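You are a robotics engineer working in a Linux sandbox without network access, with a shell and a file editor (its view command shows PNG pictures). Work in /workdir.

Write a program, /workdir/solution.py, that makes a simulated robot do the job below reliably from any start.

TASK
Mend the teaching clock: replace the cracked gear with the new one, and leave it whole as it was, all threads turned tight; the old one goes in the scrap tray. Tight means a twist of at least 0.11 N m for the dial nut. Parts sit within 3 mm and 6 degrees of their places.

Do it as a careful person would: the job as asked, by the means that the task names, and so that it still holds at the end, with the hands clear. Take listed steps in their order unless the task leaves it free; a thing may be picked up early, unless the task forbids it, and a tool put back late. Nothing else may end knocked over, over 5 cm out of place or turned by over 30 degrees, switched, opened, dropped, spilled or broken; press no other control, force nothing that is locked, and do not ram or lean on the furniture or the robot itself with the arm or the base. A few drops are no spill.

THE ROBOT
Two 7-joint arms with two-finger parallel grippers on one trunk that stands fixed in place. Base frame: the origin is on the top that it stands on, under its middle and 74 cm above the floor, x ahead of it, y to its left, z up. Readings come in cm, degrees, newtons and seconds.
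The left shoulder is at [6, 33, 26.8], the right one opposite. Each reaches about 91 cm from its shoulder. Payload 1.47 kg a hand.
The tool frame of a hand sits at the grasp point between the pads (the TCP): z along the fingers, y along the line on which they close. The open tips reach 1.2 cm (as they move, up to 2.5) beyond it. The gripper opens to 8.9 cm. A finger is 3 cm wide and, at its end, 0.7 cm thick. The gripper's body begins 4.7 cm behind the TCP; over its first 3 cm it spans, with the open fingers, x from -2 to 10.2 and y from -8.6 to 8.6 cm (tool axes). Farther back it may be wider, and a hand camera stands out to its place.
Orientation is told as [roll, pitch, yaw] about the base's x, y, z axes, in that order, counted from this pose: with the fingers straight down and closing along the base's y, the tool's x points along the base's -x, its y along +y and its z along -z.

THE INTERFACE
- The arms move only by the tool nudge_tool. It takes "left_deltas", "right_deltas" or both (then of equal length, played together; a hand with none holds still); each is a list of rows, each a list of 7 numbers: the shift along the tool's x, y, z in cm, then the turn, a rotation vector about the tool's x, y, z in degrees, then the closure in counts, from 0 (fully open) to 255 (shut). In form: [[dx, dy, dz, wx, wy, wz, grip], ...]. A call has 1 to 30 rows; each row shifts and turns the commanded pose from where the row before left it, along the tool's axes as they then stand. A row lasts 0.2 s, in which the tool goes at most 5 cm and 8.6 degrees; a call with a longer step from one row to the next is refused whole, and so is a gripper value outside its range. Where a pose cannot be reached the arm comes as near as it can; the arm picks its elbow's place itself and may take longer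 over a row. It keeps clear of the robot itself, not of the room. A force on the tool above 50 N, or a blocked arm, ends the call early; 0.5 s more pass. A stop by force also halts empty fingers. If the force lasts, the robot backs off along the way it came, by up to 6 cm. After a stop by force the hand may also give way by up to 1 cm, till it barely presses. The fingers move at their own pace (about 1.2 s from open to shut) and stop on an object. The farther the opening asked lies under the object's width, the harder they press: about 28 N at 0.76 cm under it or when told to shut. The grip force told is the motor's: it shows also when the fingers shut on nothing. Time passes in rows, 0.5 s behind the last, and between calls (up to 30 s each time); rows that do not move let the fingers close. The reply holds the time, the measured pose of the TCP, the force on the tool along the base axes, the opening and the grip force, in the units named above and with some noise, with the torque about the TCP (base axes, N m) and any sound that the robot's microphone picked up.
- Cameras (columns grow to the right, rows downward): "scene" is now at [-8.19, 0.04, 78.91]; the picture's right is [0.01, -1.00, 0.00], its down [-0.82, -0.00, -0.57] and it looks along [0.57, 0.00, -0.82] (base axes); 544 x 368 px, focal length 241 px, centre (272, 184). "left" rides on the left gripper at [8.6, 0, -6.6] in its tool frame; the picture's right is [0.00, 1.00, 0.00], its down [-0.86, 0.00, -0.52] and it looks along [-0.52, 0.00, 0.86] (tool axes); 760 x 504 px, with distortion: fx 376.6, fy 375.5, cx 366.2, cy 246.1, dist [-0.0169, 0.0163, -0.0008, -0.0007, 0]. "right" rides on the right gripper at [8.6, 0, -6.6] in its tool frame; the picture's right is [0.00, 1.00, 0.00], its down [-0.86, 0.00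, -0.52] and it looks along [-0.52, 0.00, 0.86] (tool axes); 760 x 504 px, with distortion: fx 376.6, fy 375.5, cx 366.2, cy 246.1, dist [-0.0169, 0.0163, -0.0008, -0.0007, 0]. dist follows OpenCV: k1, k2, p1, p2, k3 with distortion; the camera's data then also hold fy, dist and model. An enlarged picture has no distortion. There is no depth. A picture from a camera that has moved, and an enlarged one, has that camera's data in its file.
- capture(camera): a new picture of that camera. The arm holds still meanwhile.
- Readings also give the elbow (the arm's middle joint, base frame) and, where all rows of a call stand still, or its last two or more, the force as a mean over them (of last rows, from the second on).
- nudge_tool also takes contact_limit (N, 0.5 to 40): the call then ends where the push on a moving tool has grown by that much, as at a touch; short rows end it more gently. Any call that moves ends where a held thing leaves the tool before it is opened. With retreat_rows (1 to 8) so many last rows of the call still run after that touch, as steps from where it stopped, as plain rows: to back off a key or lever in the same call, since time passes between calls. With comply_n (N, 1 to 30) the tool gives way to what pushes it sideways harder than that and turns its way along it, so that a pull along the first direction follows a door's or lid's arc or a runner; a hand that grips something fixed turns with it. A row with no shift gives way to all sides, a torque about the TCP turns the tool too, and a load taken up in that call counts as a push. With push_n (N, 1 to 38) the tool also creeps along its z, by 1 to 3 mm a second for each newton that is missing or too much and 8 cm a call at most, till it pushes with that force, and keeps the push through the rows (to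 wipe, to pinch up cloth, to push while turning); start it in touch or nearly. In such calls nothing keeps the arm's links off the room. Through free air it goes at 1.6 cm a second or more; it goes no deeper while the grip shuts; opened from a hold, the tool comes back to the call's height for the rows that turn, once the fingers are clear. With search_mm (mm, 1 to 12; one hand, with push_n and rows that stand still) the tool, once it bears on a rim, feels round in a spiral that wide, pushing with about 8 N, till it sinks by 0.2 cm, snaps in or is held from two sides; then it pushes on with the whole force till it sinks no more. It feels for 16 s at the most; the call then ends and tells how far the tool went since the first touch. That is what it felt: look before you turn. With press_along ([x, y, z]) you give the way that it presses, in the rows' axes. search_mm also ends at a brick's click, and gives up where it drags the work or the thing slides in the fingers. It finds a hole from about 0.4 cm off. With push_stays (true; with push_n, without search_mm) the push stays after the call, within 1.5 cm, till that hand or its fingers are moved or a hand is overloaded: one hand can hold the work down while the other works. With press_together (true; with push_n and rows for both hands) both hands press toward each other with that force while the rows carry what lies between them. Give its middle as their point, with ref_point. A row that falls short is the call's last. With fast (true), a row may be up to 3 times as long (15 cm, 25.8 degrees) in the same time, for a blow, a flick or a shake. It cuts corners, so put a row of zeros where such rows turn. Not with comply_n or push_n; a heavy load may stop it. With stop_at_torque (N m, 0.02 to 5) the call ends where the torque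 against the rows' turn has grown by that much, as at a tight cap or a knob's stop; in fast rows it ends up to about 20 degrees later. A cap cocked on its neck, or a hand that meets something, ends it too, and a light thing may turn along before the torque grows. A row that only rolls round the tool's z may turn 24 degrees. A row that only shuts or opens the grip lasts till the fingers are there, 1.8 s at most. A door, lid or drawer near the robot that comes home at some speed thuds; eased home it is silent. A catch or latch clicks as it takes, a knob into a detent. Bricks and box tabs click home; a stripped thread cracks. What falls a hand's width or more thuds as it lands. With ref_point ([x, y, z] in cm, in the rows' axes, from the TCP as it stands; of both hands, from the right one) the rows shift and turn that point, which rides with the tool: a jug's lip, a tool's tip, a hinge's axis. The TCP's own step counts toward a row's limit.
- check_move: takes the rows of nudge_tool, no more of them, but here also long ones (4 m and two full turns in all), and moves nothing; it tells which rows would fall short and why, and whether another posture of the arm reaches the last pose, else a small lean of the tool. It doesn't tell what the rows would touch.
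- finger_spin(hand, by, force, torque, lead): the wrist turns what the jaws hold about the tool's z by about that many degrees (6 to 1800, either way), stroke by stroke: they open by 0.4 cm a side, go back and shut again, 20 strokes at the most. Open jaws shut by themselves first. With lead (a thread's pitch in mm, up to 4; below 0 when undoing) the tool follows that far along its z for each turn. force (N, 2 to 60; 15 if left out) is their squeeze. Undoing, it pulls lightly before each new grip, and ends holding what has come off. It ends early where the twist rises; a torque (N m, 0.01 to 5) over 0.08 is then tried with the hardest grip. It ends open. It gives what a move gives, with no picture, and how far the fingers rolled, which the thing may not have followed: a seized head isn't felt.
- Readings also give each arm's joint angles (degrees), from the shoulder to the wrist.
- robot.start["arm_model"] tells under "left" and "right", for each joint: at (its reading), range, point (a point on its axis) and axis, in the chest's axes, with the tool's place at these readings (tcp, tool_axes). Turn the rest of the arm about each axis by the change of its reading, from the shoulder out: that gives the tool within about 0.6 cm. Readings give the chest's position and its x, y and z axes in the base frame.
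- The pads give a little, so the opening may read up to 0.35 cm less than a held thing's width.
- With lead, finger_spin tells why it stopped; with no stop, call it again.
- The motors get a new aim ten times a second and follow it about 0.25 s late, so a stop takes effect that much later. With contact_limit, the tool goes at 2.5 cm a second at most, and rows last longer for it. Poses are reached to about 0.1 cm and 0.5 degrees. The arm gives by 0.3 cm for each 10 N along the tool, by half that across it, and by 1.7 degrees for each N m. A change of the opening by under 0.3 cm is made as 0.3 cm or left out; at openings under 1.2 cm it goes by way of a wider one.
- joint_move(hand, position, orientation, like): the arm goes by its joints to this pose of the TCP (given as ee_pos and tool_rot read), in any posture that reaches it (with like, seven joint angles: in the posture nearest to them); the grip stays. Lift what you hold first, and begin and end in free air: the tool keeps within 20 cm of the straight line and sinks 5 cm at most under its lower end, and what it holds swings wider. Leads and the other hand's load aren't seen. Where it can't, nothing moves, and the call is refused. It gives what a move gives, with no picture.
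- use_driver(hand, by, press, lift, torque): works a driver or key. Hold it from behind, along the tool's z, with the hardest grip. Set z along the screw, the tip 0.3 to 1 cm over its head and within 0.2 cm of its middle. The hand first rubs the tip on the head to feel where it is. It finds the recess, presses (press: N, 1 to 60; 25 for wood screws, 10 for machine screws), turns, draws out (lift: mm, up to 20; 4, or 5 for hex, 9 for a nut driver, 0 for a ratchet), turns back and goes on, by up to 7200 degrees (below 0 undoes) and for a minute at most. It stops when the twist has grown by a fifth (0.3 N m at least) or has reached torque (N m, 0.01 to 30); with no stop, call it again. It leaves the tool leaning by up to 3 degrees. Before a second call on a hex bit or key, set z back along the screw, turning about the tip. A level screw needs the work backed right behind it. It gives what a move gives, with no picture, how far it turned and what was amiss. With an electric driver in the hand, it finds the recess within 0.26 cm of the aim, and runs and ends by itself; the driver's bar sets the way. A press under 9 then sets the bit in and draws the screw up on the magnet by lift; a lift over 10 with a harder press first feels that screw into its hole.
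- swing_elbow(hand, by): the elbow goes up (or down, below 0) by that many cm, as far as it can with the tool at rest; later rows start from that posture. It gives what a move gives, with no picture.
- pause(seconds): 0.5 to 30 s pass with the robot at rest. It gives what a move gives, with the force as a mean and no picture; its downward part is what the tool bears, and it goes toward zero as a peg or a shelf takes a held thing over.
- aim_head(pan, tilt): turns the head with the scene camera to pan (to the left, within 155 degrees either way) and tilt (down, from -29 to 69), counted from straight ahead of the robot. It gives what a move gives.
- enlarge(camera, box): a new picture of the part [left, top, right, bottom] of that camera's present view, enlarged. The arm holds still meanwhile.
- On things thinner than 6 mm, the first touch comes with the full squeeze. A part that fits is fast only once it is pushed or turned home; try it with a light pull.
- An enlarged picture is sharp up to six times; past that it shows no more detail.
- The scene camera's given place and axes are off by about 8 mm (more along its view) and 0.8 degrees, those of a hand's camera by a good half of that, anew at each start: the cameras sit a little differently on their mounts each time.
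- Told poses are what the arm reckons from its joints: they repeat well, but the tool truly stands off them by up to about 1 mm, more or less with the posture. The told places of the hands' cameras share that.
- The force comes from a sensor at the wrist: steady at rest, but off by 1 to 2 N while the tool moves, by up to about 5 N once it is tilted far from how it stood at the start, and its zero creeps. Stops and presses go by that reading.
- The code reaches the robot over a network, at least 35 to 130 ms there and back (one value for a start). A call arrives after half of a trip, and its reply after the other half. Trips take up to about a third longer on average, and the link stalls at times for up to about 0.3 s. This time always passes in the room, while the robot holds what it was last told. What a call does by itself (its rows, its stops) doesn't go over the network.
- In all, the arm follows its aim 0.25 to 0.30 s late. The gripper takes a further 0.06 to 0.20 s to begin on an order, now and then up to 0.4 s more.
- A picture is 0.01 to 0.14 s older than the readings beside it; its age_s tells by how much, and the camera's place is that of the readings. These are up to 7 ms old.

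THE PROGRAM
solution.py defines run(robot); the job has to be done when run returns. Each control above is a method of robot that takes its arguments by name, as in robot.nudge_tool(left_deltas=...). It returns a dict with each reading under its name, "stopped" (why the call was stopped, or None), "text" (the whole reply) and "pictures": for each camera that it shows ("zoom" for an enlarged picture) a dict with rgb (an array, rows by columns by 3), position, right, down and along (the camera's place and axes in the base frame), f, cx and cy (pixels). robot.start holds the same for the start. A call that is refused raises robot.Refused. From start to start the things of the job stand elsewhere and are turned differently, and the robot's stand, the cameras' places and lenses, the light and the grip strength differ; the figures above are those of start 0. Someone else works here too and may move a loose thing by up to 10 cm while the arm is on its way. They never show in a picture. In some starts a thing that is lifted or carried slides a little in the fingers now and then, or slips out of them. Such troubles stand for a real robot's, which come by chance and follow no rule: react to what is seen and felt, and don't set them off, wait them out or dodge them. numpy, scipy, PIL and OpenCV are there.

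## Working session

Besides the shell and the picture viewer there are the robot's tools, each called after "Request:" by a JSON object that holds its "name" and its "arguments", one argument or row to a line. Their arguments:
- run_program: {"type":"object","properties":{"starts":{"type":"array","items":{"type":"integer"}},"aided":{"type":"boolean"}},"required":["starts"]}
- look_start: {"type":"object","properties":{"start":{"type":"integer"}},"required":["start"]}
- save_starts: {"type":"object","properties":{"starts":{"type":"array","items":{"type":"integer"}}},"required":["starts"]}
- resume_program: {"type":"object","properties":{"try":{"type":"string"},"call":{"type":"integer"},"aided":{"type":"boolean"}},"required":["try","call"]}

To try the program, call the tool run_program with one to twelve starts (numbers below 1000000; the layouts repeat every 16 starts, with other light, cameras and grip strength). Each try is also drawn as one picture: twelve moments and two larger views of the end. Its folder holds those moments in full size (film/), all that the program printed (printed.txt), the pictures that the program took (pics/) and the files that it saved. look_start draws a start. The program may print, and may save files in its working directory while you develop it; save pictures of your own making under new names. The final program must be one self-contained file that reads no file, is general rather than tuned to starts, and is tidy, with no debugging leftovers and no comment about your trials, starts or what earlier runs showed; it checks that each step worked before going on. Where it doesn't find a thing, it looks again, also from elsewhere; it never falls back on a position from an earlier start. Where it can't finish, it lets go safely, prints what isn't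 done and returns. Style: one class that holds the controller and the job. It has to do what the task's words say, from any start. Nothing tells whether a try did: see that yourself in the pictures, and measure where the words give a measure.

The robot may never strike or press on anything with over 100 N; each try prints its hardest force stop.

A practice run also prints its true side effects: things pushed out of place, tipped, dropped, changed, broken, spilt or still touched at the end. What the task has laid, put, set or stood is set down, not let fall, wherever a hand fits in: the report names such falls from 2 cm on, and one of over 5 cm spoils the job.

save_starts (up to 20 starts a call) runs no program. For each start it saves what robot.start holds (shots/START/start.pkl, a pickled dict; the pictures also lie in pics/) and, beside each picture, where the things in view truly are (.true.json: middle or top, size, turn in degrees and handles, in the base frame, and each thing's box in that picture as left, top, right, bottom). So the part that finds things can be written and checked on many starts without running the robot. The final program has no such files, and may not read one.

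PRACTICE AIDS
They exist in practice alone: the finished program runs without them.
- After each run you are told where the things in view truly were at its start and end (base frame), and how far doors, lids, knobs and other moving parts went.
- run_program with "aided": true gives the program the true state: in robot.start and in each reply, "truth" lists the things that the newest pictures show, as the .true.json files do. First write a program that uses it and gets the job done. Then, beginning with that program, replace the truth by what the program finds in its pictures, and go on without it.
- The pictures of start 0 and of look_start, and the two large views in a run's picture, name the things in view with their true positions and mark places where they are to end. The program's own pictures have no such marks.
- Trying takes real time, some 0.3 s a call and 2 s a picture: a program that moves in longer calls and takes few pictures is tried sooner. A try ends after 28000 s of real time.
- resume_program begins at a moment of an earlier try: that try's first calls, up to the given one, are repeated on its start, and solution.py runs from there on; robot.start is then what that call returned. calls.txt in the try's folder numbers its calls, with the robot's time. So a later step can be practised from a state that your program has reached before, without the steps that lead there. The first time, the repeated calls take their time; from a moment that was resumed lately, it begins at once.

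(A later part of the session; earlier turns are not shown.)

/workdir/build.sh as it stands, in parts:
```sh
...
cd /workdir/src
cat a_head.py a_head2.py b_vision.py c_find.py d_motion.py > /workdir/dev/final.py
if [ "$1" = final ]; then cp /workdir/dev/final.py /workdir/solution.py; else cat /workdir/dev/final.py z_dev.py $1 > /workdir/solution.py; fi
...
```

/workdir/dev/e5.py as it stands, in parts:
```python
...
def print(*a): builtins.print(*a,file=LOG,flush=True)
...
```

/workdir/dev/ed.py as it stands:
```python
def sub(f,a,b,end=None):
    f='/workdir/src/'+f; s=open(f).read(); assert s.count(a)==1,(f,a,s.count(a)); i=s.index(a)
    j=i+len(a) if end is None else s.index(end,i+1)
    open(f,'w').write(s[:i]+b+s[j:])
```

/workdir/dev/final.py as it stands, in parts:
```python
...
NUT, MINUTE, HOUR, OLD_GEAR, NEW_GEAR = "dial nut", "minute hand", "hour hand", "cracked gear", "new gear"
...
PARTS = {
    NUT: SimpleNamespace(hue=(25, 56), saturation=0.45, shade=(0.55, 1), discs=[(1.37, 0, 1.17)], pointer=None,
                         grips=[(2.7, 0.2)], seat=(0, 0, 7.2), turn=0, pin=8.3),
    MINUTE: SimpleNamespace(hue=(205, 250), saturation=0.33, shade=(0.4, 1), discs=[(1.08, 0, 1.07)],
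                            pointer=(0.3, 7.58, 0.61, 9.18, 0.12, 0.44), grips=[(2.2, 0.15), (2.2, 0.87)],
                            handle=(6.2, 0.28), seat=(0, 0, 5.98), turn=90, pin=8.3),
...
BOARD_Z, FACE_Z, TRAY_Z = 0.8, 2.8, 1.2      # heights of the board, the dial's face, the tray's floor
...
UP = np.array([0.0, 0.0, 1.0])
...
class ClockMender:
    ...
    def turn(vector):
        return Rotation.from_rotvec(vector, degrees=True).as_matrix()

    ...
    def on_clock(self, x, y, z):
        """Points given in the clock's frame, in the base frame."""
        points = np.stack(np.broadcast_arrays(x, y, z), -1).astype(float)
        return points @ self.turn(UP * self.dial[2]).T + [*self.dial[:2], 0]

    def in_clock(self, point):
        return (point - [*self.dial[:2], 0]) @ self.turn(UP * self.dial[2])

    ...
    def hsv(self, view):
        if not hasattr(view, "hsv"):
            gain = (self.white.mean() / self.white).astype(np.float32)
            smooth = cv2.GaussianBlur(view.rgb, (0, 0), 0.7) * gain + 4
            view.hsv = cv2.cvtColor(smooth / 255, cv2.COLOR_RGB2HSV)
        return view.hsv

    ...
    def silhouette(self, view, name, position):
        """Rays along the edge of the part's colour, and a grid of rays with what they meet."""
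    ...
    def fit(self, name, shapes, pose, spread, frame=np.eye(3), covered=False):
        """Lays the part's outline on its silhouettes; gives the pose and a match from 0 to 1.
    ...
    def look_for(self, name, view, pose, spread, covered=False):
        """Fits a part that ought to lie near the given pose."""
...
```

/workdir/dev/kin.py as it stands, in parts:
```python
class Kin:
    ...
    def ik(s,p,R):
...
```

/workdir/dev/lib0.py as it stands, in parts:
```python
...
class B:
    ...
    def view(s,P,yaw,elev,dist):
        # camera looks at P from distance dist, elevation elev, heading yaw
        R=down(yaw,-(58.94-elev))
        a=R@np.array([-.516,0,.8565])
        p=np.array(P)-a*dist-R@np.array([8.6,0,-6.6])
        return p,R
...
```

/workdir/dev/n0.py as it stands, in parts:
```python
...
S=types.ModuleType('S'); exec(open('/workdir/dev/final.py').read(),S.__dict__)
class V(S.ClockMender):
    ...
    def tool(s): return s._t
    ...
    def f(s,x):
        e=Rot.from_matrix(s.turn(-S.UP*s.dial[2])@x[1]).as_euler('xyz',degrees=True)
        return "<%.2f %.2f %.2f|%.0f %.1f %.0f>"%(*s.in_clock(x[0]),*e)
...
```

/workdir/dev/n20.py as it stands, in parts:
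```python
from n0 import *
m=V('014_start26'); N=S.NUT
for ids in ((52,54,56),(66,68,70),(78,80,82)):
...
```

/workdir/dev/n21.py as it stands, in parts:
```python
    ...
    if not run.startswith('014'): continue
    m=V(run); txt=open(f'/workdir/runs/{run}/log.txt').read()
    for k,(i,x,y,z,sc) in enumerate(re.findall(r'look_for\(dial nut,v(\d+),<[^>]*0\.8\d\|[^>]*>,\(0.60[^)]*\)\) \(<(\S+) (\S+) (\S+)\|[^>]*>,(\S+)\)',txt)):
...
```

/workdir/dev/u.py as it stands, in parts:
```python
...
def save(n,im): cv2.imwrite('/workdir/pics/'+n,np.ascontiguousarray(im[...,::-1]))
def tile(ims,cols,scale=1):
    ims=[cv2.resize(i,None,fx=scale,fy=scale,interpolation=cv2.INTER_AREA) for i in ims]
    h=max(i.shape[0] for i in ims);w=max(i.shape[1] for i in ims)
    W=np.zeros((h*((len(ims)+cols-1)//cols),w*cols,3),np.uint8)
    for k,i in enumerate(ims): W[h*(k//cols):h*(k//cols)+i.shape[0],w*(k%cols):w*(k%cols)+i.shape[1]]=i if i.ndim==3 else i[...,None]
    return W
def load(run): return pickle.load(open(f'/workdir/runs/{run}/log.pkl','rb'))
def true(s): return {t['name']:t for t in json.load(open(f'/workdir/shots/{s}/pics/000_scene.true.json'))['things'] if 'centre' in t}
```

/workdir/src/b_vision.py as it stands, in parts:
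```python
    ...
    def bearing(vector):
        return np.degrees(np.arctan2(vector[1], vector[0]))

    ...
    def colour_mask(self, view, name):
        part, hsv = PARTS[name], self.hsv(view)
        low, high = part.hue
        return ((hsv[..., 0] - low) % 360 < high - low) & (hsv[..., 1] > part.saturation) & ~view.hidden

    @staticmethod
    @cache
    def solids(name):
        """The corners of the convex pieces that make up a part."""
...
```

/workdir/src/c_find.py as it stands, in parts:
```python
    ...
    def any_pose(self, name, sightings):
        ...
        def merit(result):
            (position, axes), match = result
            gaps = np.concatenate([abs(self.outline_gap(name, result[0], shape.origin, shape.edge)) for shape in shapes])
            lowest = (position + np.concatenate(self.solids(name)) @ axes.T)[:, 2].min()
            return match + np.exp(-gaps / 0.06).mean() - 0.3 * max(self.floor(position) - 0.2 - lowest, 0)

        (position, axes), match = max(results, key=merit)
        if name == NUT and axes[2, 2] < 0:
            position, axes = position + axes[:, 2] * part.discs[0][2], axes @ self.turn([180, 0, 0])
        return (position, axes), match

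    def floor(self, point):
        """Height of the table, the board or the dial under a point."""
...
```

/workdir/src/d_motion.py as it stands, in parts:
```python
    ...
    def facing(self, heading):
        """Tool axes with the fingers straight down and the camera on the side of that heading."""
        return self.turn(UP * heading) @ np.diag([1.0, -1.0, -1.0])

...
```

```bash
cd /workdir/dev; export OMP_NUM_THREADS=1; nproc; cat > n22.py <<'E'
from n0 import *
import glob,os,re
N=S.NUT
def setp(k):
    P=S.PARTS[N]; P.hue,P.saturation=[((25,56),.45),((38,58),.27)][k]
def pose(m,s):
    x=[float(a) for a in s.replace('|',' ').split()]
    return m.on_clock(*x[:3]), m.turn(S.UP*m.dial[2])@Rot.from_euler('xyz',x[3:],degrees=True).as_matrix()
for run in ['014_start16','014_start21','014_start24','014_start26','014_start29','014_start31']:
    m=V(run); txt=open(f'/workdir/runs/{run}/log.txt').read()
    for i,p0,sp in re.findall(r'look_for\(dial nut,v(\d+),<([^>]*)>,\((0.\d\d)',txt)[:5]:
        v=m.v(int(i)); out=[]
        for k in (0,1):
            setp(k); r=m.look_for(N,v,pose(m,p0),S.LYING if sp=='0.60' else S.SEATED,covered=True); out.append(m.f(r[0])+' %.2f'%r[1])
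        print(run,i,*out)
    for i,p0 in re.findall(r'check_hold\(\) \(v(\d+),True\).* at <([^>]*)>',txt):
        if m.L[int(i)]['held']!=N: continue
        v=m.v(int(i)); c=m.v(int(i)+1); out=[]; P=pose(m,p0)
        for k in (0,1):
            setp(k); r=m.fit(N,[m.silhouette(x,N,P[0]) for x in (v,c)],P,[0.2, 0.08, 0.3, 1.5, 5, 8],v.tool[1]); out.append(m.f(r[0])+' %.2f'%r[1])
        print(run,'held',i,*out)
E
python n22.py; sed -i 's/^m=V/S.PARTS[S.NUT].hue=(38,58); S.PARTS[S.NUT].saturation=.27\nm=V/' n20.py; python n20.py
```

```text
1
014_start16 6 <-0.03 0.02 7.15|0 0.0 -1> 0.92 <-0.05 0.01 7.17|-0 -0.1 1> 0.92
014_start16 9 <-12.99 -9.65 0.81|-2 0.6 129> 0.95 <-12.99 -9.64 0.82|-2 1.0 129> 0.97
014_start16 40 <-13.12 -9.61 0.81|-0 -0.1 129> 0.95 <-13.11 -9.62 0.81|-1 1.5 128> 0.97
014_start16 45 <0.05 -0.02 7.16|-0 0.1 1> 0.84 <0.06 -0.01 7.17|0 0.1 2> 0.83
014_start16 held 7 <-13.08 -9.62 10.50|1 1.9 128> 0.97 <-12.77 -9.88 10.18|0 7.4 131> 0.94
014_start16 held 41 <0.00 -0.02 10.30|4 2.4 -161> 0.92 <0.22 -0.22 10.09|-2 -0.4 -163> 0.83
014_start16 held 43 <0.11 -0.05 8.43|0 -1.8 -163> 0.98 <0.42 -0.35 8.16|-12 -8.5 -163> 0.81
014_start21 6 <-0.02 0.02 7.18|-1 -1.0 -0> 0.91 <-0.04 0.00 7.21|-0 -0.3 1> 0.91
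014_start21 9 <-15.47 -4.84 0.81|1 0.7 150> 0.94 <-15.47 -4.83 0.82|-2 1.0 150> 0.96
014_start21 40 <-15.56 -4.82 0.80|1 -0.5 149> 0.95 <-15.55 -4.81 0.82|1 1.5 150> 0.98
014_start21 48 <-17.87 -4.23 1.31|23 -20.6 11> 0.72 <-17.89 -4.27 1.31|23 -20.1 6> 0.73
014_start21 56 <-19.38 -4.61 1.28|-29 -14.5 122> 0.72 <-19.48 -4.74 1.31|-27 -13.3 121> 0.75
014_start21 held 7 <-15.49 -4.80 10.56|-0 2.3 153> 0.97 <-15.48 -4.79 10.56|-0 2.4 154> 0.95
014_start21 held 57 <-16.11 -4.49 9.98|29 15.2 126> 0.96 <-15.71 -4.50 9.51|37 17.2 141> 0.66
014_start21 held 61 <-0.04 0.11 10.45|-0 -0.5 35> 0.95 <0.05 0.01 10.37|3 0.1 35> 0.87
014_start21 held 63 <0.07 -0.05 8.52|-1 -0.2 32> 0.98 <0.37 -0.10 8.49|15 8.3 34> 0.79
014_start24 6 <0.01 0.02 7.13|-1 0.6 1> 0.89 <0.02 0.02 8.19|1 1.0 3> 0.65
014_start24 9 <-15.71 -4.08 0.78|-1 -0.3 46> 0.92 <-15.70 -4.07 0.81|-1 0.6 45> 0.97
014_start24 48 <-15.66 -3.96 0.78|-2 -1.2 44> 0.94 <-15.69 -3.97 0.80|1 -0.2 47> 0.97
014_start24 53 <-0.01 0.00 7.15|-1 0.3 1> 0.92 <0.01 -0.02 7.19|-0 -0.0 1> 0.90
014_start24 held 7 <-15.63 -4.20 10.30|-1 2.8 46> 0.97 <-15.58 -4.15 10.37|-0 1.2 46> 0.97
014_start24 held 49 <0.03 0.00 10.67|1 -3.6 -159> 0.93 <-0.27 -0.46 10.25|-3 2.9 -155> 0.80
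014_start24 held 51 <-0.05 -0.06 8.41|2 2.3 -153> 0.98 <-0.56 -0.90 7.69|-11 19.2 -157> 0.88
014_start26 6 <0.01 -0.02 7.21|-0 -0.4 -0> 0.92 <-0.00 -0.03 7.23|0 0.3 0> 0.92
014_start26 9 <-15.69 -4.04 0.81|1 0.3 158> 0.94 <-15.69 -4.01 0.83|-2 0.9 157> 0.95
014_start26 50 <-15.72 -4.03 0.81|0 1.1 157> 0.95 <-15.73 -4.03 0.81|1 0.9 157> 0.97
014_start26 58 <-15.67 -3.81 1.35|-29 -19.3 133> 0.79 <-15.68 -3.83 1.35|-28 -19.5 133> 0.80
014_start26 59 <-15.16 -4.21 1.36|-29 -19.7 140> 0.19 <-15.51 -4.13 1.36|-29 -18.8 136> 0.11
014_start26 held 7 <-15.71 -3.96 10.58|-0 4.1 162> 0.97 <-15.63 -3.97 10.52|0 5.3 163> 0.96
014_start29 6 <0.02 0.01 7.22|1 0.8 -2> 0.93 <-0.01 -0.03 7.26|0 -0.2 1> 0.92
014_start29 9 <-16.28 -1.66 0.82|1 0.7 151> 0.95 <-16.28 -1.65 0.83|-1 0.9 152> 0.98
014_start29 42 <-16.22 -1.70 0.83|-0 1.6 150> 0.96 <-16.23 -1.70 0.83|0 1.6 150> 0.97
014_start29 47 <0.04 0.00 7.31|-0 -0.2 -1> 0.78 <0.04 -0.00 7.31|0 -0.3 0> 0.76
014_start29 held 7 <-16.08 -1.61 10.50|-0 3.4 152> 0.97 <-16.17 -1.58 10.58|0 1.3 148> 0.96
014_start29 held 43 <-0.07 0.09 10.48|1 0.8 -149> 0.96 <0.08 0.03 10.35|2 1.5 -149> 0.91
014_start29 held 45 <-0.09 -0.01 8.53|-0 -1.2 -146> 0.98 <0.30 -0.19 8.18|-4 -3.2 -147> 0.87
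014_start31 6 <-0.01 0.05 7.24|-0 -0.6 1> 0.90 <-0.02 0.05 7.25|-0 -0.2 2> 0.82
014_start31 9 <-15.91 -3.05 0.82|1 0.5 57> 0.93 <-15.90 -3.06 0.83|-1 0.6 56> 0.97
014_start31 held 7 <-15.81 -2.94 10.54|-0 2.2 62> 0.97 <-15.79 -2.93 10.55|0 2.4 62> 0.96
middle [-15.66  -3.85   1.71]
0 <-15.67 -3.83 0.95|3 1.6 -0> 0.93 0.34
180 <-15.64 -3.88 2.12|-177 1.5 1> 0.93 0.34
35 <-15.66 -3.83 0.92|1 0.9 5> 0.92 0.35
-35 <-15.64 -3.80 0.94|4 -1.9 7> 0.93 0.35
90 <-15.68 -3.26 1.91|111 3.5 4> 0.76 0.16
<-15.66 -3.81 0.94|-2 -3.7 128> 0.9270898805782527
flat <-15.68 -3.85 0.92|0 2.5 3> 0.9185973700688791
middle [-12.92  -3.67   1.7 ]
0 <-12.97 -3.71 0.93|-1 3.9 5> 0.91 0.24
180 <-12.93 -3.65 2.06|178 1.3 5> 0.90 0.25
35 <-12.97 -3.68 0.90|1 2.9 -1> 0.90 0.25
-35 <-12.95 -3.70 0.89|-2 1.7 5> 0.90 0.25
90 <-12.98 -2.93 2.11|113 -2.8 3> 0.75 0.14
<-12.99 -3.71 0.94|-2 5.6 -2> 0.9102642901044868
flat <-12.94 -3.68 0.89|0 -0.5 2> 0.8987804878048781
middle [-13.    -0.13   1.88]
0 <-12.87 -0.13 0.96|1 -4.1 3> 0.89 0.32
180 <-12.95 -0.16 2.13|-178 -4.1 1> 0.89 0.32
35 <-12.88 -0.10 0.95|4 -3.4 1> 0.88 0.32
-35 <-12.77 -0.40 1.26|-34 -12.8 10> 0.86 0.22
90 <-12.98 0.21 2.42|84 -6.8 -3> 0.67 0.13
<-12.87 -0.13 0.94|1 -4.2 3> 0.8828606658446363
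flat <-12.89 -0.14 0.94|0 -2.6 5> 0.8763769889840881
```

```bash
cd /workdir/dev; export OMP_NUM_THREADS=1; cat > n23.py <<'E'
from n0 import *
N=S.NUT
ims=[]
for run,i in (('014_start16',8),('014_start16',44),('014_start24',52),('014_start24',6),('014_start21',58),('014_start29',46)):
    m=V(run); v=m.v(i); h=m.hsv(v)
    a=(h[...,0]>25)&(h[...,0]<56)&(h[...,1]>.45); b=(h[...,0]>38)&(h[...,0]<58)&(h[...,1]>.27)
    im=v.rgb.astype(np.uint8).copy(); im2=im.copy(); im2[a&~b]=(255,0,0); im2[b&~a]=(0,255,0); im2[a&b]=(0,0,255); im2[v.hidden]//=2
    ims+= [im,im2]
save('a.png',tile(ims,4,.6))
E
python n23.py
```

```text
(no output)
```

View /workdir/pics/a.png

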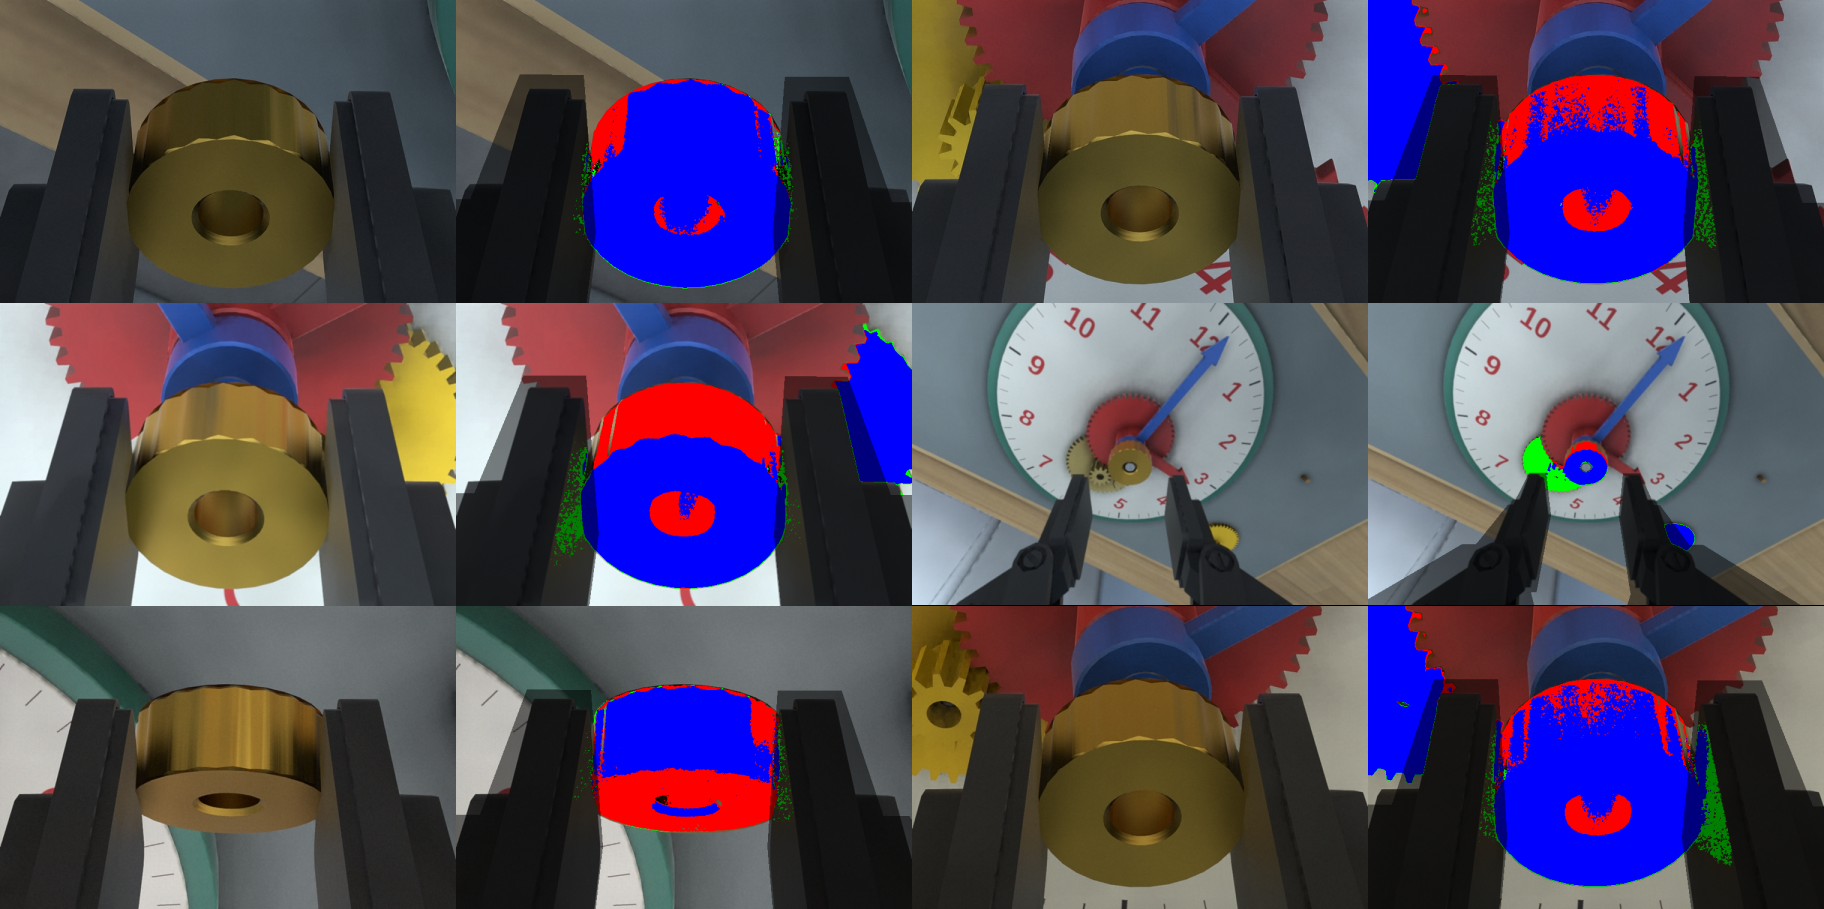

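```bash
cd /workdir/src; export OMP_NUM_THREADS=1; PYTHONPATH=../dev python - <<'E'
from ed import sub
sub('b_vision.py','''        low, high = part.hue
        return ((hsv[..., 0] - low) % 360 < high - low) & (hsv[..., 1] > part.saturation) & ~view.hidden
''','''        low, high = part.hue
        mask = ((hsv[..., 0] - low) % 360 < high - low) & (hsv[..., 1] > part.saturation)
        if name == NUT and self.held != NUT and NUT not in self.stack:      # its wall mirrors the grey board
            mask |= (abs(hsv[..., 0] - 46) < 7) & (hsv[..., 1] > 0.27) & (hsv[..., 2] < 0.5 * self.white.mean() / 255)
        return mask & ~view.hidden
''')
sub('c_find.py','''            return match + np.exp(-gaps / 0.06).mean() - 0.3 * max(self.floor(position) - 0.2 - lowest, 0)
''','''            level = abs(axes[2, 2]) > 0.99
            return match + np.exp(-gaps / 0.06).mean() - 0.3 * max(self.floor(position) - 0.2 - lowest, 0) + 0.1 * level
''')
sub('c_find.py','''        return (position, axes), match

    def floor''','''        ground = min((0, BOARD_Z, TRAY_Z, FACE_Z), key=lambda height: abs(position[2] - 0.1 - height))
        if axes[2, 2] > 0.99 and abs(position[2] - 0.1 - ground) < 0.2:
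            position, axes = np.r_[position[:2], ground], self.turn(UP * self.bearing(axes[:, 0]))
        return (position, axes), match

    def floor''')
E
cd ..; ./build.sh; cd dev; sed -i 's/^S.PARTS\[S.NUT\].hue.*//; s/^m=V(.014_start26.);/m=V("014_start26"); m.stack=[];/' n20.py; python n20.py | grep '^<'; sed -n '/t=.* put_on(new gear)/,$p' ../runs/014_start31/log.txt | cut -c1-180; cat ../runs/014_start31/printed.txt | tail -20
```

```text
1378 /workdir/dev/final.py
<-15.71 -3.84 0.80|0 0.0 72> 0.9168831168831169
<-12.97 -3.72 0.80|0 0.0 11> 0.8976773383553045
<-12.87 -0.15 0.80|0 0.0 3> 0.8815047021943574
> t=198 #134 put_on(new gear)
 > t=198 #134 approach(new gear,<0.00 -4.20 2.80|0.0 0.0 0.0>)
  . #135 t=199.7 n2  <-24.36 8.58 13.09|180.0 -3.8 -43.9> roll 60 F[0.3, -0.2, 0.0] Mz 0.00 op 2.89 ql53,8,4,125,-6,46,65  
  . #136 t=203.6 n16  <18.55 -6.66 13.49|-179.9 0.1 -45.0> roll 18 F[0.0, 0.1, 0.1] Mz 0.00 op 2.89 ql17,53,-5,53,4,74,16  
  . #137 t=205.1 n3  <18.70 -6.69 9.63|-179.8 -0.1 -45.0> roll 18 F[0.2, 0.2, 0.5] Mz -0.01 op 2.89 ql17,55,-5,56,4,69,16 STOP the arm was blocked (upper arm on some 
 ! approach Trouble('the arm was stopped: stopped in row 3 (left hand): the arm was blocked (upper arm on something outside); the commanded pose is now the measured one')
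! put_on Trouble('the arm was stopped: stopped in row 3 (left hand): the arm was blocked (upper arm on something outside); the commanded pose is now the measured one')
> t=205 #137 withdraw()
 . #138 t=206.4 n1  <18.69 -6.74 9.80|-179.9 -0.3 -45.0> roll 18 F[-0.1, -0.1, 0.4] Mz -0.01 op 4.48 ql17,55,-5,57,4,69,16  
 . #139 t=207.4 n2  <18.63 -6.74 12.54|-179.8 -0.3 -45.0> roll 18 F[0.2, -0.1, 0.5] Mz -0.02 op 4.48 ql17,53,-5,54,4,72,16  
 . #140 t=208.9 n6  <18.61 -6.82 20.70|-179.9 -0.7 -45.1> roll 18 F[0.0, 0.0, 0.5] Mz -0.01 op 4.48 ql16,54,-5,39,4,86,17 STOP the arm was blocked (upper arm on some 
wall 1019
Not finished: the arm was stopped: stopped in row 3 (left hand): the arm was blocked (upper arm on something outside); the commanded pose is now the measured one. Not mounted rightly: new gear, hour hand, minute hand, dial nut. The cracked gear is in the tray.
```

```bash
cd /workdir; ls runs/014_start31/film; cat dev/kin.py; python - <<'E'
import pickle,numpy as np,json
s=pickle.load(open('/workdir/shots/15/start.pkl','rb'))
for h in ('left','right'):
    print(h); 
    for k,v in s['arm_model'][h].items(): print(' ',k,np.round(v,2).tolist())
import glob
for f in glob.glob('/workdir/shots/15/pics/*scene*.true.json'):
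    for t in json.load(open(f)): print(t)
E
```

```text
00_0s.png
01_21s.png
02_37s.png
03_49s.png
04_66s.png
05_83s.png
06_100s.png
07_119s.png
08_139s.png
09_157s.png
10_186s.png
11_209s.png
class Kin:
    def __init__(s,m,chest):
        s.at=np.array(m['at']); s.rng=np.array(m['range']); s.pt=np.array(m['point'])+chest; s.ax=np.array(m['axis']); s.ax/=np.linalg.norm(s.ax,axis=1)[:,None]
        s.tcp=np.array(m['tcp'])+chest; s.R=np.array(m['tool_axes']).T
    def fk(s,q):
        R=np.eye(3);t=np.zeros(3);P=[];A=[]
        for i in range(7):
            p=R@s.pt[i]+t;a=R@s.ax[i];P.append(p);A.append(a)
            Q=Rot.from_rotvec(a*np.radians(q[i]-s.at[i])).as_matrix()
            R=Q@R;t=Q@(t-p)+p
        return R@s.tcp+t,R@s.R,np.array(P),np.array(A)
    def ik(s,p,R):
        best=None
        for q1 in (-60,0,60):
          for q7 in (-100,0,100):
            q=np.array([q1,10,0,90,0,80,q7],float);free=[0,1,3,4,5,6]
            for it in range(60):
                x,Rx,P,A=s.fk(q)
                e=np.r_[p-x,20*Rot.from_matrix(R@Rx.T).as_rotvec()]
                if np.linalg.norm(e)<.01:break
                J=np.vstack([np.cross(A,x-P).T,20*A.T])[:,free]
                d=np.degrees(np.linalg.solve(J.T@J+np.eye(6)*1,J.T@e))
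                q[free]+=d*min(1,25/np.abs(d).max()); q=np.clip(q,s.rng[:,0]+2,s.rng[:,1]-2)
            c=np.linalg.norm(e)*100+abs(q[4])+abs(q[6])*.1
            if best is None or c<best[0]: best=(c,q.copy(),np.linalg.norm(e))
        return best[1],best[2]
left
  at [40.3, -21.28, -17.62, 123.75, -6.55, 76.77, -154.65]
  range [[-175.0, 175.0], [-116.0, 118.0], [-175.0, 175.0], [-3.0, 181.0], [-175.0, 175.0], [-95.0, 178.0], [-175.0, 175.0]]
  point [[6.0, 33.0, 0.0], [6.0, 33.0, 0.0], [-2.11, 39.88, 27.31], [2.47, 38.07, 29.12], [34.58, 23.86, 28.73], [34.58, 23.86, 28.73], [41.45, 20.63, 19.03]]
  axis [[0.0, 0.0, -1.0], [0.65, 0.76, 0.0], [0.28, -0.23, -0.93], [0.4, 0.91, -0.11], [-0.88, 0.42, 0.23], [0.43, 0.9, 0.0], [0.0, -0.0, 1.0]]Traceback (most recent call last):
  File "<stdin>", line 5, in <module>
    return _wrapfunc(a, 'round', decimals=decimals, out=out)
    return _wrapit(obj, method, *args, **kwds)
    result = getattr(arr, method)(*args, **kwds)
numpy._core._exceptions._UFuncOutputCastingError: Cannot cast ufunc 'multiply' output from dtype('float64') to dtype('bool') with casting rule 'same_kind'
```

```bash
cd /workdir; python - <<'E'
import pickle,numpy as np,json
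s=pickle.load(open('/workdir/shots/15/start.pkl','rb'))
print(s['arm_model'].keys()); print(s['arm_model']['left']); print(s['arm_model']['right']['axis'])
import glob
for L in (15,14,9,8,12):
  for f in glob.glob(f'/workdir/shots/{L}/pics/*scene*.true.json'):
    j=json.load(open(f))
    for t in (j if isinstance(j,list) else j.get('things',j)):
        if L==15 or 'leaf' in t['name']: print(L,t)
E
```

```text
dict_keys(['left', 'right'])
{'at': [40.3, -21.28, -17.62, 123.75, -6.55, 76.77, -154.65], 'range': [[-175.0, 175.0], [-116.0, 118.0], [-175.0, 175.0], [-3.0, 181.0], [-175.0, 175.0], [-95.0, 178.0], [-175.0, 175.0]], 'point': [[6.0, 33.0, 0.0], [6.0, 33.0, 0.0], [-2.11, 39.88, 27.31], [2.47, 38.07, 29.12], [34.58, 23.86, 28.73], [34.58, 23.86, 28.73], [41.45, 20.63, 19.03]], 'axis': [[0.0, 0.0, -1.0], [0.6467, 0.7627, 0.0], [0.2768, -0.2347, -0.9318], [0.4012, 0.9094, -0.1099], [-0.8798, 0.416, 0.2301], [0.4277, 0.9039, 0.0011], [0.0006, -0.0015, 1.0]], 'slides': [False, False, False, False, False, False, False], 'tcp': [41.44, 20.65, 4.05], 'tool_axes': [[-1.0, -0.0006, 0.0006], [-0.0006, 1.0, 0.0015], [-0.0006, 0.0015, -1.0]]}
[[0.0, 0.0, 1.0], [-0.9667, -0.256, 0.0], [0.153, -0.5777, 0.8018], [-0.3432, 0.7298, 0.5913], [0.8906, 0.4528, -0.0419], [-0.4531, 0.8915, 0.0018], [-0.0009, 0.0015, -1.0]]
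15 {'name': 'teaching clock dial', 'centre': [55.6, 6.0, 4.5], 'size': [23.2, 23.2, 7.4], 'yaw': 48.0, 'tilt': 0, 'foot_top_z': [0.8, 8.3], 'box': [226, 145, 280, 189]}
15 {'name': 'new gear', 'centre': [73.1, 15.2, 1.9], 'size': [6.2, 6.2, 2.1], 'yaw': 48.0, 'tilt': 0, 'foot_top_z': [0.8, 2.9], 'box': [228, 134, 241, 144]}
15 {'name': 'hour hand', 'centre': [56.5, 7.1, 4.9], 'size': [9.5, 6.7, 2.1], 'yaw': 48.0, 'tilt': 0, 'foot_top_z': [3.8, 5.9], 'box': [242, 154, 261, 169]}
15 {'name': 'minute hand', 'centre': [52.5, 8.7, 6.3], 'size': [10.3, 2.2, 1.1], 'yaw': 138.0, 'tilt': 3, 'foot_top_z': [5.5, 7.2], 'box': [237, 159, 255, 173]}
15 {'name': 'dial nut', 'centre': [55.6, 6.0, 7.8], 'size': [2.8, 2.8, 1.2], 'yaw': 48.0, 'tilt': 0, 'foot_top_z': [7.2, 8.4], 'box': [248, 153, 255, 160]}
15 {'name': 'cracked gear', 'centre': [58.7, 3.3, 3.9], 'size': [6.2, 6.2, 2.1], 'yaw': 48.0, 'tilt': 0, 'foot_top_z': [2.8, 4.9], 'box': [255, 153, 267, 164]}
15 {'name': 'scrap tray', 'top': [33.6, -6.6, 1.2], 'size': [10.0, 10.0], 'yaw': 48.0}
15 {'name': 'leaflet', 'centre': [20.6, 24.7, 13.3], 'size': [42.0, 19.3, 26.5], 'yaw': 46.0, 'tilt': 0, 'foot_top_z': [0.0, 26.5], 'box': [112, 180, 260, 316]}
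15 {'name': 'clock lesson board', 'centre': [55.6, 6.0, 0.9], 'size': [62.0, 31.0, 1.7], 'yaw': 48.0, 'tilt': 0, 'foot_top_z': [0.0, 1.7], 'box': [181, 120, 333, 236]}
15 {'name': 'scrap tray', 'centre': [33.6, -6.6, 1.9], 'size': [11.0, 11.0, 2.2], 'yaw': 48.0, 'tilt': 0, 'foot_top_z': [0.8, 3.0], 'box': [266, 192, 304, 228]}
14 {'name': 'leaflet', 'centre': [21.6, 20.9, 13.3], 'size': [42.0, 19.3, 26.5], 'yaw': 54.0, 'tilt': 0, 'foot_top_z': [0.0, 26.5], 'box': [60, 222, 253, 341]}
8 {'name': 'leaflet', 'centre': [28.5, 30.5, 13.3], 'size': [42.0, 19.3, 26.5], 'yaw': 46.0, 'tilt': 0, 'foot_top_z': [0.0, 26.5], 'box': [59, 141, 233, 287]}
12 {'name': 'leaflet', 'centre': [21.6, -24.4, 13.3], 'size': [42.0, 19.3, 26.5], 'yaw': 136.0, 'tilt': 0, 'foot_top_z': [0.0, 26.5], 'box': [281, 158, 429, 297]}
```

View /workdir/runs/014_start31/film/11_209s.png

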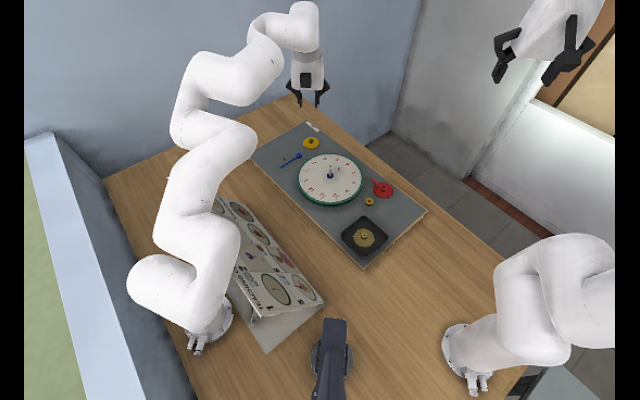

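```bash
cd /workdir/dev; export OMP_NUM_THREADS=1; cat > n24.py <<'E'
from n0 import *
exec(open('kin.py').read())
import re
st=pickle.load(open('/workdir/shots/15/start.pkl','rb'))
K=Kin(st['arm_model']['left'],np.array(st['chest position']))
m=V('014_start31'); m.v(5); m.hand='left'
for z in (4,13,22,30):
    row=[]
    for r in (55,58,61,64,67,69.5):
        p=np.array([6+r,33,z]); q,e=K.ik(p,m.facing(0)); row.append('%.0f'%q[1])
    print('z',z,row)
for lean in (0,6,12,20,25):
    row=[]
    for z in (4.5,7,13):
        p=np.array([6+69.5,33,z]); R=m.turn([0,-lean,0])@m.facing(0); q,e=K.ik(p,R); row.append('%.0f'%q[1])
    print('lean',lean,R[:,2].round(2),row)
for run in ('014_start30','014_start31','014_start24','014_start28'):
    qs=np.array([[float(x) for x in s.split(',')] for s in re.findall(r' ql(\S+)',open(f'/workdir/runs/{run}/log.txt').read())])
    print(run,[(a,int(qs[(qs[:,0]//10*10==a),1].max())) for a in range(-30,90,10) if (qs[:,0]//10*10==a).any()])
for L in range(16):
    import json,glob
    j=json.load(open(glob.glob(f'/workdir/shots/{L}/pics/*scene*.true.json')[0]))
    j=j if isinstance(j,list) else j['things']
    d=[t for t in j if t['name']=='teaching clock dial']; lf=[t for t in j if t['name']=='leaflet']
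    if not d: continue
    m.dial=np.array([*d[0]['centre'][:2],d[0]['yaw']])
    print(L,'shoulders',m.in_clock(np.array([6,33,0.]))[:2].round(),m.in_clock(np.array([6,-33,0.]))[:2].round(),'leaflet',[m.in_clock(np.array(t['centre']))[:2].round() for t in lf], 'gear r',[np.hypot(*(m.on_clock(18.5,-7,0)[:2]-[6,s])).round() for s in (33,-33)], 'dial r',[np.hypot(*(m.dial[:2]-[6,s])).round() for s in (33,-33)],'tray r',[np.hypot(*(m.on_clock(-24,8,0)[:2]-[6,s])).round() for s in (33,-33)])
E
python n24.py
```

```text
z 4 ['30', '35', '40', '46', '52', '59']
z 13 ['21', '27', '32', '39', '46', '54']
z 22 ['16', '22', '28', '36', '45', '62']
z 30 ['14', '21', '29', '38', '52', '65']
lean 0 [ 0.  0. -1.] ['59', '57', '54']
lean 6 [ 0.1   0.   -0.99] ['53', '50', '46']
lean 12 [ 0.21  0.   -0.98] ['48', '46', '41']
lean 20 [ 0.34  0.   -0.94] ['45', '42', '36']
lean 25 [ 0.42  0.   -0.91] ['43', '40', '34']
014_start30 [(0, 29), (10, 39), (20, 55), (30, 36), (40, 29), (50, 49), (60, 40)]
014_start31 [(0, 28), (10, 55), (20, 25), (30, 35), (40, 30), (50, 49), (60, 39)]
014_start24 [(0, 18), (10, 17), (20, 28), (30, 40), (40, 32), (50, 27), (60, 33)]
014_start28 [(-30, 8), (-20, 17), (-10, 14), (0, 38), (10, 54), (20, 35), (30, 57), (40, 4)]
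0 shoulders [-5. 56.] [-48.   6.] leaflet [array([-0., 38.])] gear r [np.float64(67.0), np.float64(68.0)] dial r [np.float64(56.0), np.float64(49.0)] tray r [np.float64(52.0), np.float64(24.0)]
1 shoulders [40. 43.] [-26.  44.] leaflet [array([ 7., 28.])] gear r [np.float64(54.0), np.float64(68.0)] dial r [np.float64(58.0), np.float64(51.0)] tray r [np.float64(72.0), np.float64(36.0)]
2 shoulders [-46.  54.] [-45. -12.] leaflet [array([-17.,  33.])] gear r [np.float64(89.0), np.float64(64.0)] dial r [np.float64(71.0), np.float64(47.0)] tray r [np.float64(51.0), np.float64(29.0)]
3 shoulders [46.  1.] [ 1. 49.] leaflet [] gear r [np.float64(29.0), np.float64(59.0)] dial r [np.float64(46.0), np.float64(49.0)] tray r [np.float64(70.0), np.float64(48.0)]
4 shoulders [-42.  56.] [-47.  -9.] leaflet [array([-12.,  31.])] gear r [np.float64(88.0), np.float64(65.0)] dial r [np.float64(70.0), np.float64(48.0)] tray r [np.float64(52.0), np.float64(29.0)]
5 shoulders [-47.  60.] [-54.  -6.] leaflet [array([-17.,  37.])] gear r [np.float64(93.0), np.float64(72.0)] dial r [np.float64(76.0), np.float64(54.0)] tray r [np.float64(56.0), np.float64(33.0)]
6 shoulders [ 4. 56.] [-42.   9.] leaflet [array([ 7., 35.])] gear r [np.float64(65.0), np.float64(62.0)] dial r [np.float64(56.0), np.float64(43.0)] tray r [np.float64(56.0), np.float64(18.0)]
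7 shoulders [-36.  58.] [-44.  -8.] leaflet [array([-9., 37.])] gear r [np.float64(85.0), np.float64(63.0)] dial r [np.float64(68.0), np.float64(45.0)] tray r [np.float64(51.0), np.float64(26.0)]
8 shoulders [-2. 50.] [-52.   6.] leaflet [array([11., 31.])] gear r [np.float64(60.0), np.float64(72.0)] dial r [np.float64(50.0), np.float64(52.0)] tray r [np.float64(47.0), np.float64(28.0)]
9 shoulders [-12.  56.] [-59.  10.] leaflet [] gear r [np.float64(70.0), np.float64(80.0)] dial r [np.float64(57.0), np.float64(60.0)] tray r [np.float64(49.0), np.float64(35.0)]
10 shoulders [-47.  54.] [-44. -12.] leaflet [array([-26.,  35.])] gear r [np.float64(90.0), np.float64(62.0)] dial r [np.float64(72.0), np.float64(45.0)] tray r [np.float64(52.0), np.float64(28.0)]
11 shoulders [-6. 55.] [-48.   5.] leaflet [array([-5., -3.])] gear r [np.float64(67.0), np.float64(68.0)] dial r [np.float64(56.0), np.float64(49.0)] tray r [np.float64(51.0), np.float64(25.0)]
12 shoulders [43.  0.] [-3. 47.] leaflet [array([-8., 30.])] gear r [np.float64(26.0), np.float64(58.0)] dial r [np.float64(43.0), np.float64(47.0)] tray r [np.float64(68.0), np.float64(44.0)]
13 shoulders [-43.  60.] [-53.  -5.] leaflet [array([-19.,  38.])] gear r [np.float64(91.0), np.float64(71.0)] dial r [np.float64(74.0), np.float64(53.0)] tray r [np.float64(56.0), np.float64(31.0)]
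14 shoulders [-11.  55.] [-61.  13.] leaflet [array([-10.,  35.])] gear r [np.float64(69.0), np.float64(82.0)] dial r [np.float64(56.0), np.float64(62.0)] tray r [np.float64(49.0), np.float64(37.0)]
15 shoulders [-13.  55.] [-62.  11.] leaflet [array([-10.,  39.])] gear r [np.float64(70.0), np.float64(83.0)] dial r [np.float64(56.0), np.float64(63.0)] tray r [np.float64(48.0), np.float64(38.0)]
```

```bash
cd /workdir; grep -n -A14 "put_away(minute hand)" runs/014_start31/log.txt | head -0; awk '/put_away\(minute hand\)/,/put_away\(hour hand\)/' runs/014_start31/log.txt | grep -v "^ *\. #" | cut -c1-200; echo; grep -v "^ *\. #" runs/014_start23/log.txt | grep -B6 -A8 "search(" | cut -c1-200; echo;  grep -v "^ *\. #" runs/014_start21/log.txt | awk '/put_on\(dial nut\)/,0' | cut -c1-200 | head -40
```

```text
> t=126 #77 put_away(minute hand)
 = free_place(minute hand) <16.28 0.78 0.80|0.0 0.0 90.0>
 > t=126 #77 approach(minute hand,<16.28 0.78 0.80|0.0 0.0 90.0>)
  = follow_dial(v10) None dial [55.6   6.05 48.42]
  = look_for(minute hand,v10,<0.00 0.00 5.98|0.0 4.0 90.0>,(0.04,0.04,0.40,1.50)) (<-0.01 -0.01 5.96|0.5 5.2 90.0>,0.78)
 = approach hold[0.  0.  2.7][180.   0. 180.]
 > t=133 #81 close_on(minute hand,hold[0.  0.  2.7][180.   0. 180.])
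 = close_on True
 > t=137 #84 lift()
 > t=140 #86 park()
  = free_place(minute hand,()) <16.28 0.75 0.80|0.0 0.0 90.0>
  = check_hold() (v11,True) hold [ 0.09 -0.02  2.69] [   4.1   -0.5 -178.3] at <16.31 0.68 10.57|0.4 -2.4 88.5>
  > t=142 #89 lower(<16.28 0.75 0.80|0.0 0.0 90.0>)
   = look_for(minute hand,v13,<16.30 0.79 0.80|0.0 0.0 90.0>,(0.60,0.60,0.04,2)) (<16.28 0.73 0.81|0.6 0.4 90.1>,0.95)
  = lower True
> t=150 #96 put_away(hour hand)

  = look_for(hour hand,v28,<-16.55 -10.67 0.82|0.3 -1.1 0.3>,(0.60,0.60,0.04,2)) (<-16.93 -10.50 0.85|-0.2 -1.3 0.3>,0.99)
 = approach hold[0.  0.  3.3][180.   0.   0.]
 > t=224 #161 close_on(hour hand,hold[0.  0.  3.3][180.   0.   0.])
 = close_on False
 > t=231 #166 approach(hour hand,<0.00 0.00 3.82|0.0 0.0 0.0>)
  = look_for(hour hand,v29,<-16.93 -10.50 0.85|-0.2 -1.3 0.3>,(0.60,0.60,0.04,2)) (<-17.43 -11.15 0.86|-1.7 -1.0 -6.6>,0.00)
  > t=234 #170 search(hour hand)
   = any_pose(hour hand,((v31,v32,v),(v33,v34,v),(v35,v36,v))) (<-23.72 -7.82 0.80|-0.3 -0.7 4.4>,0.98)
  = search <-23.72 -7.82 0.80|-0.3 -0.7 4.4>
  = look_for(hour hand,v37,<-23.72 -7.82 0.80|-0.3 -0.7 4.4>,(0.60,0.60,0.04,2)) (<-23.67 -7.79 0.82|0.2 -1.0 4.6>,0.98)
 = approach hold[0.22 0.   3.59][180.  12.   0.]
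 > t=257 #185 close_on(hour hand,hold[0.22 0.   3.59][180.  12.   0.])
 = close_on True
 > t=262 #188 lift()
 > t=264 #190 slide_on(hour hand)

> t=265 #203 put_on(dial nut)
 > t=265 #203 approach(dial nut,<0.00 0.00 7.20|0.0 0.0 0.0>)
  = look_for(dial nut,v40,<-15.52 -4.79 0.81|0.9 0.7 150.1>,(0.60,0.60,0.04,2)) (<-15.55 -4.83 0.80|0.4 1.2 148.7>,0.96)
 = approach hold[0.   0.   2.75][180.   0. -60.]
 > t=271 #207 close_on(dial nut,hold[0.   0.   2.75][180.   0. -60.])
 = close_on True
 > t=275 #210 lift()
 ! lift Slipped('a part slipped out of the fingers')
! put_on Slipped('a part slipped out of the fingers')
> t=278 #212 note_loss()
> t=279 #213 put_on(dial nut)
 > t=279 #213 approach(dial nut,<0.00 0.00 7.20|0.0 0.0 0.0>)
  > t=279 #213 search(dial nut)
   = any_pose(dial nut,((v42,v43,v),(v44,v45,v),(v46,v47,v))) (<-17.78 -4.06 1.34|24.4 -22.0 7.8>,0.88)
  = search <-17.78 -4.06 1.34|24.4 -22.0 7.8>
  = look_for(dial nut,v48,<-17.78 -4.06 1.34|24.4 -22.0 7.8>,(0.60,0.60,0.04,2)) (<-17.87 -4.23 1.31|22.7 -20.6 10.6>,0.72)
 = approach hold[-0.04 -0.    2.9 ][-176.    4. -135.]
 > t=298 #227 close_on(dial nut,hold[-0.04 -0.    2.9 ][-176.    4. -135.])
 = close_on True
 > t=302 #230 lift()
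 ! lift Slipped('a part slipped out of the fingers')
! put_on Slipped('a part slipped out of the fingers')
> t=304 #232 note_loss()
> t=306 #233 put_on(dial nut)
 > t=306 #233 approach(dial nut,<0.00 0.00 7.20|0.0 0.0 0.0>)
  > t=306 #233 search(dial nut)
   = any_pose(dial nut,((v50,v51,v),(v52,v53,v),(v54,v55,v))) (<-19.34 -4.52 1.33|-29.6 -14.5 123.5>,0.89)
  = search <-19.34 -4.52 1.33|-29.6 -14.5 123.5>
  = look_for(dial nut,v56,<-19.34 -4.52 1.33|-29.6 -14.5 123.5>,(0.60,0.60,0.04,2)) (<-19.38 -4.61 1.28|-28.9 -14.5 122.2>,0.72)
 = approach hold[-0.04  0.    2.9 ][175.   3. 120.]
 > t=326 #247 close_on(dial nut,hold[-0.04  0.    2.9 ][175.   3. 120.])
 = close_on True
 > t=330 #250 lift()
 > t=332 #252 screw_on()
 = screw_on False
 > t=333 #253 park()
  = free_place(dial nut,()) <-15.72 -3.97 0.80|0.0 0.0 0.0>
  = check_hold() (v57,True) hold [0.21 0.04 3.33] [ 26.   15.9 118.6] at <-16.07 -4.43 9.88|28.1 15.0 125.2>
  > t=335 #256 lower(<-15.72 -3.97 0.80|0.0 0.0 122.4>)
   = look_for(dial nut,v59,<-15.66 -4.08 0.80|0.0 0.0 122.4>,(0.60,0.60,0.04,2)) (<-15.68 -4.09 0.81|-0.5 -0.2 123.3>,0.92)
```

Request:
{"name": "look_start", "arguments": {
  "start": 25
}}

```text
t: 0.0
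left_ee_pos: [34.43, 18.66, 34.34]
left_tool_rot: [0.0, 0.0, 0.0]
left_wrist_force: [0.0, 0.0, 0.0]
left_moment: [0.0, 0.0, 0.0]
left_opening: 8.89
left_grip_force: 0.1
left_joint angles: [65.8, -36.4, -27.4, 125.9, -15.8, 87.4, -136.0]
left_elbow: [2.59, 46.4, 53.19]
right_ee_pos: [44.87, -20.68, 29.77]
right_tool_rot: [0.1, 0.1, 0.0]
right_wrist_force: [0.0, 0.0, 0.0]
right_moment: [0.0, 0.0, 0.0]
right_opening: 8.89
right_grip_force: 0.2
right_joint angles: [93.1, -34.1, -59.5, 118.2, -29.1, 82.0, -137.0]
right_elbow: [11.3, -46.9, 52.6]
chest position: [0.02, 0.03, 26.79]
chest axes: [[1.0, 0.0, 0.0], [0.0, 1.0, 0.0], [0.0, 0.0, 1.0]]
head pan, tilt: [-4.8, 54.3]
pictures: runs/015_start25/pics/000_scene.png, runs/015_start25/pics/000_right.png, runs/015_start25/pics/000_left.png
```

Request:
{"name": "look_start", "arguments": {
  "start": 27
}}

```text
t: 0.0
left_ee_pos: [38.47, 7.4, 35.51]
left_tool_rot: [0.0, 0.0, 0.0]
left_wrist_force: [0.0, 0.0, 0.0]
left_moment: [0.0, 0.0, 0.0]
left_opening: 8.88
left_grip_force: 0.2
left_joint angles: [43.6, -12.5, -4.6, 109.2, -1.0, 83.2, -140.8]
left_elbow: [5.39, 34.18, 56.49]
right_ee_pos: [41.24, -21.03, 30.55]
right_tool_rot: [0.0, 0.0, 0.0]
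right_wrist_force: [0.0, 0.0, 0.0]
right_moment: [0.0, 0.0, 0.0]
right_opening: 8.88
right_grip_force: 0.0
right_joint angles: [65.2, -27.5, -37.4, 124.3, -16.6, 78.6, -145.7]
right_elbow: [4.79, -43.29, 54.7]
chest position: [0.0, 0.02, 26.8]
chest axes: [[1.0, 0.0, 0.0], [0.0, 1.0, 0.0], [0.0, 0.0, 1.0]]
head pan, tilt: [-16.0, 58.8]
pictures: runs/016_start27/pics/000_scene.png, runs/016_start27/pics/000_right.png, runs/016_start27/pics/000_left.png
```

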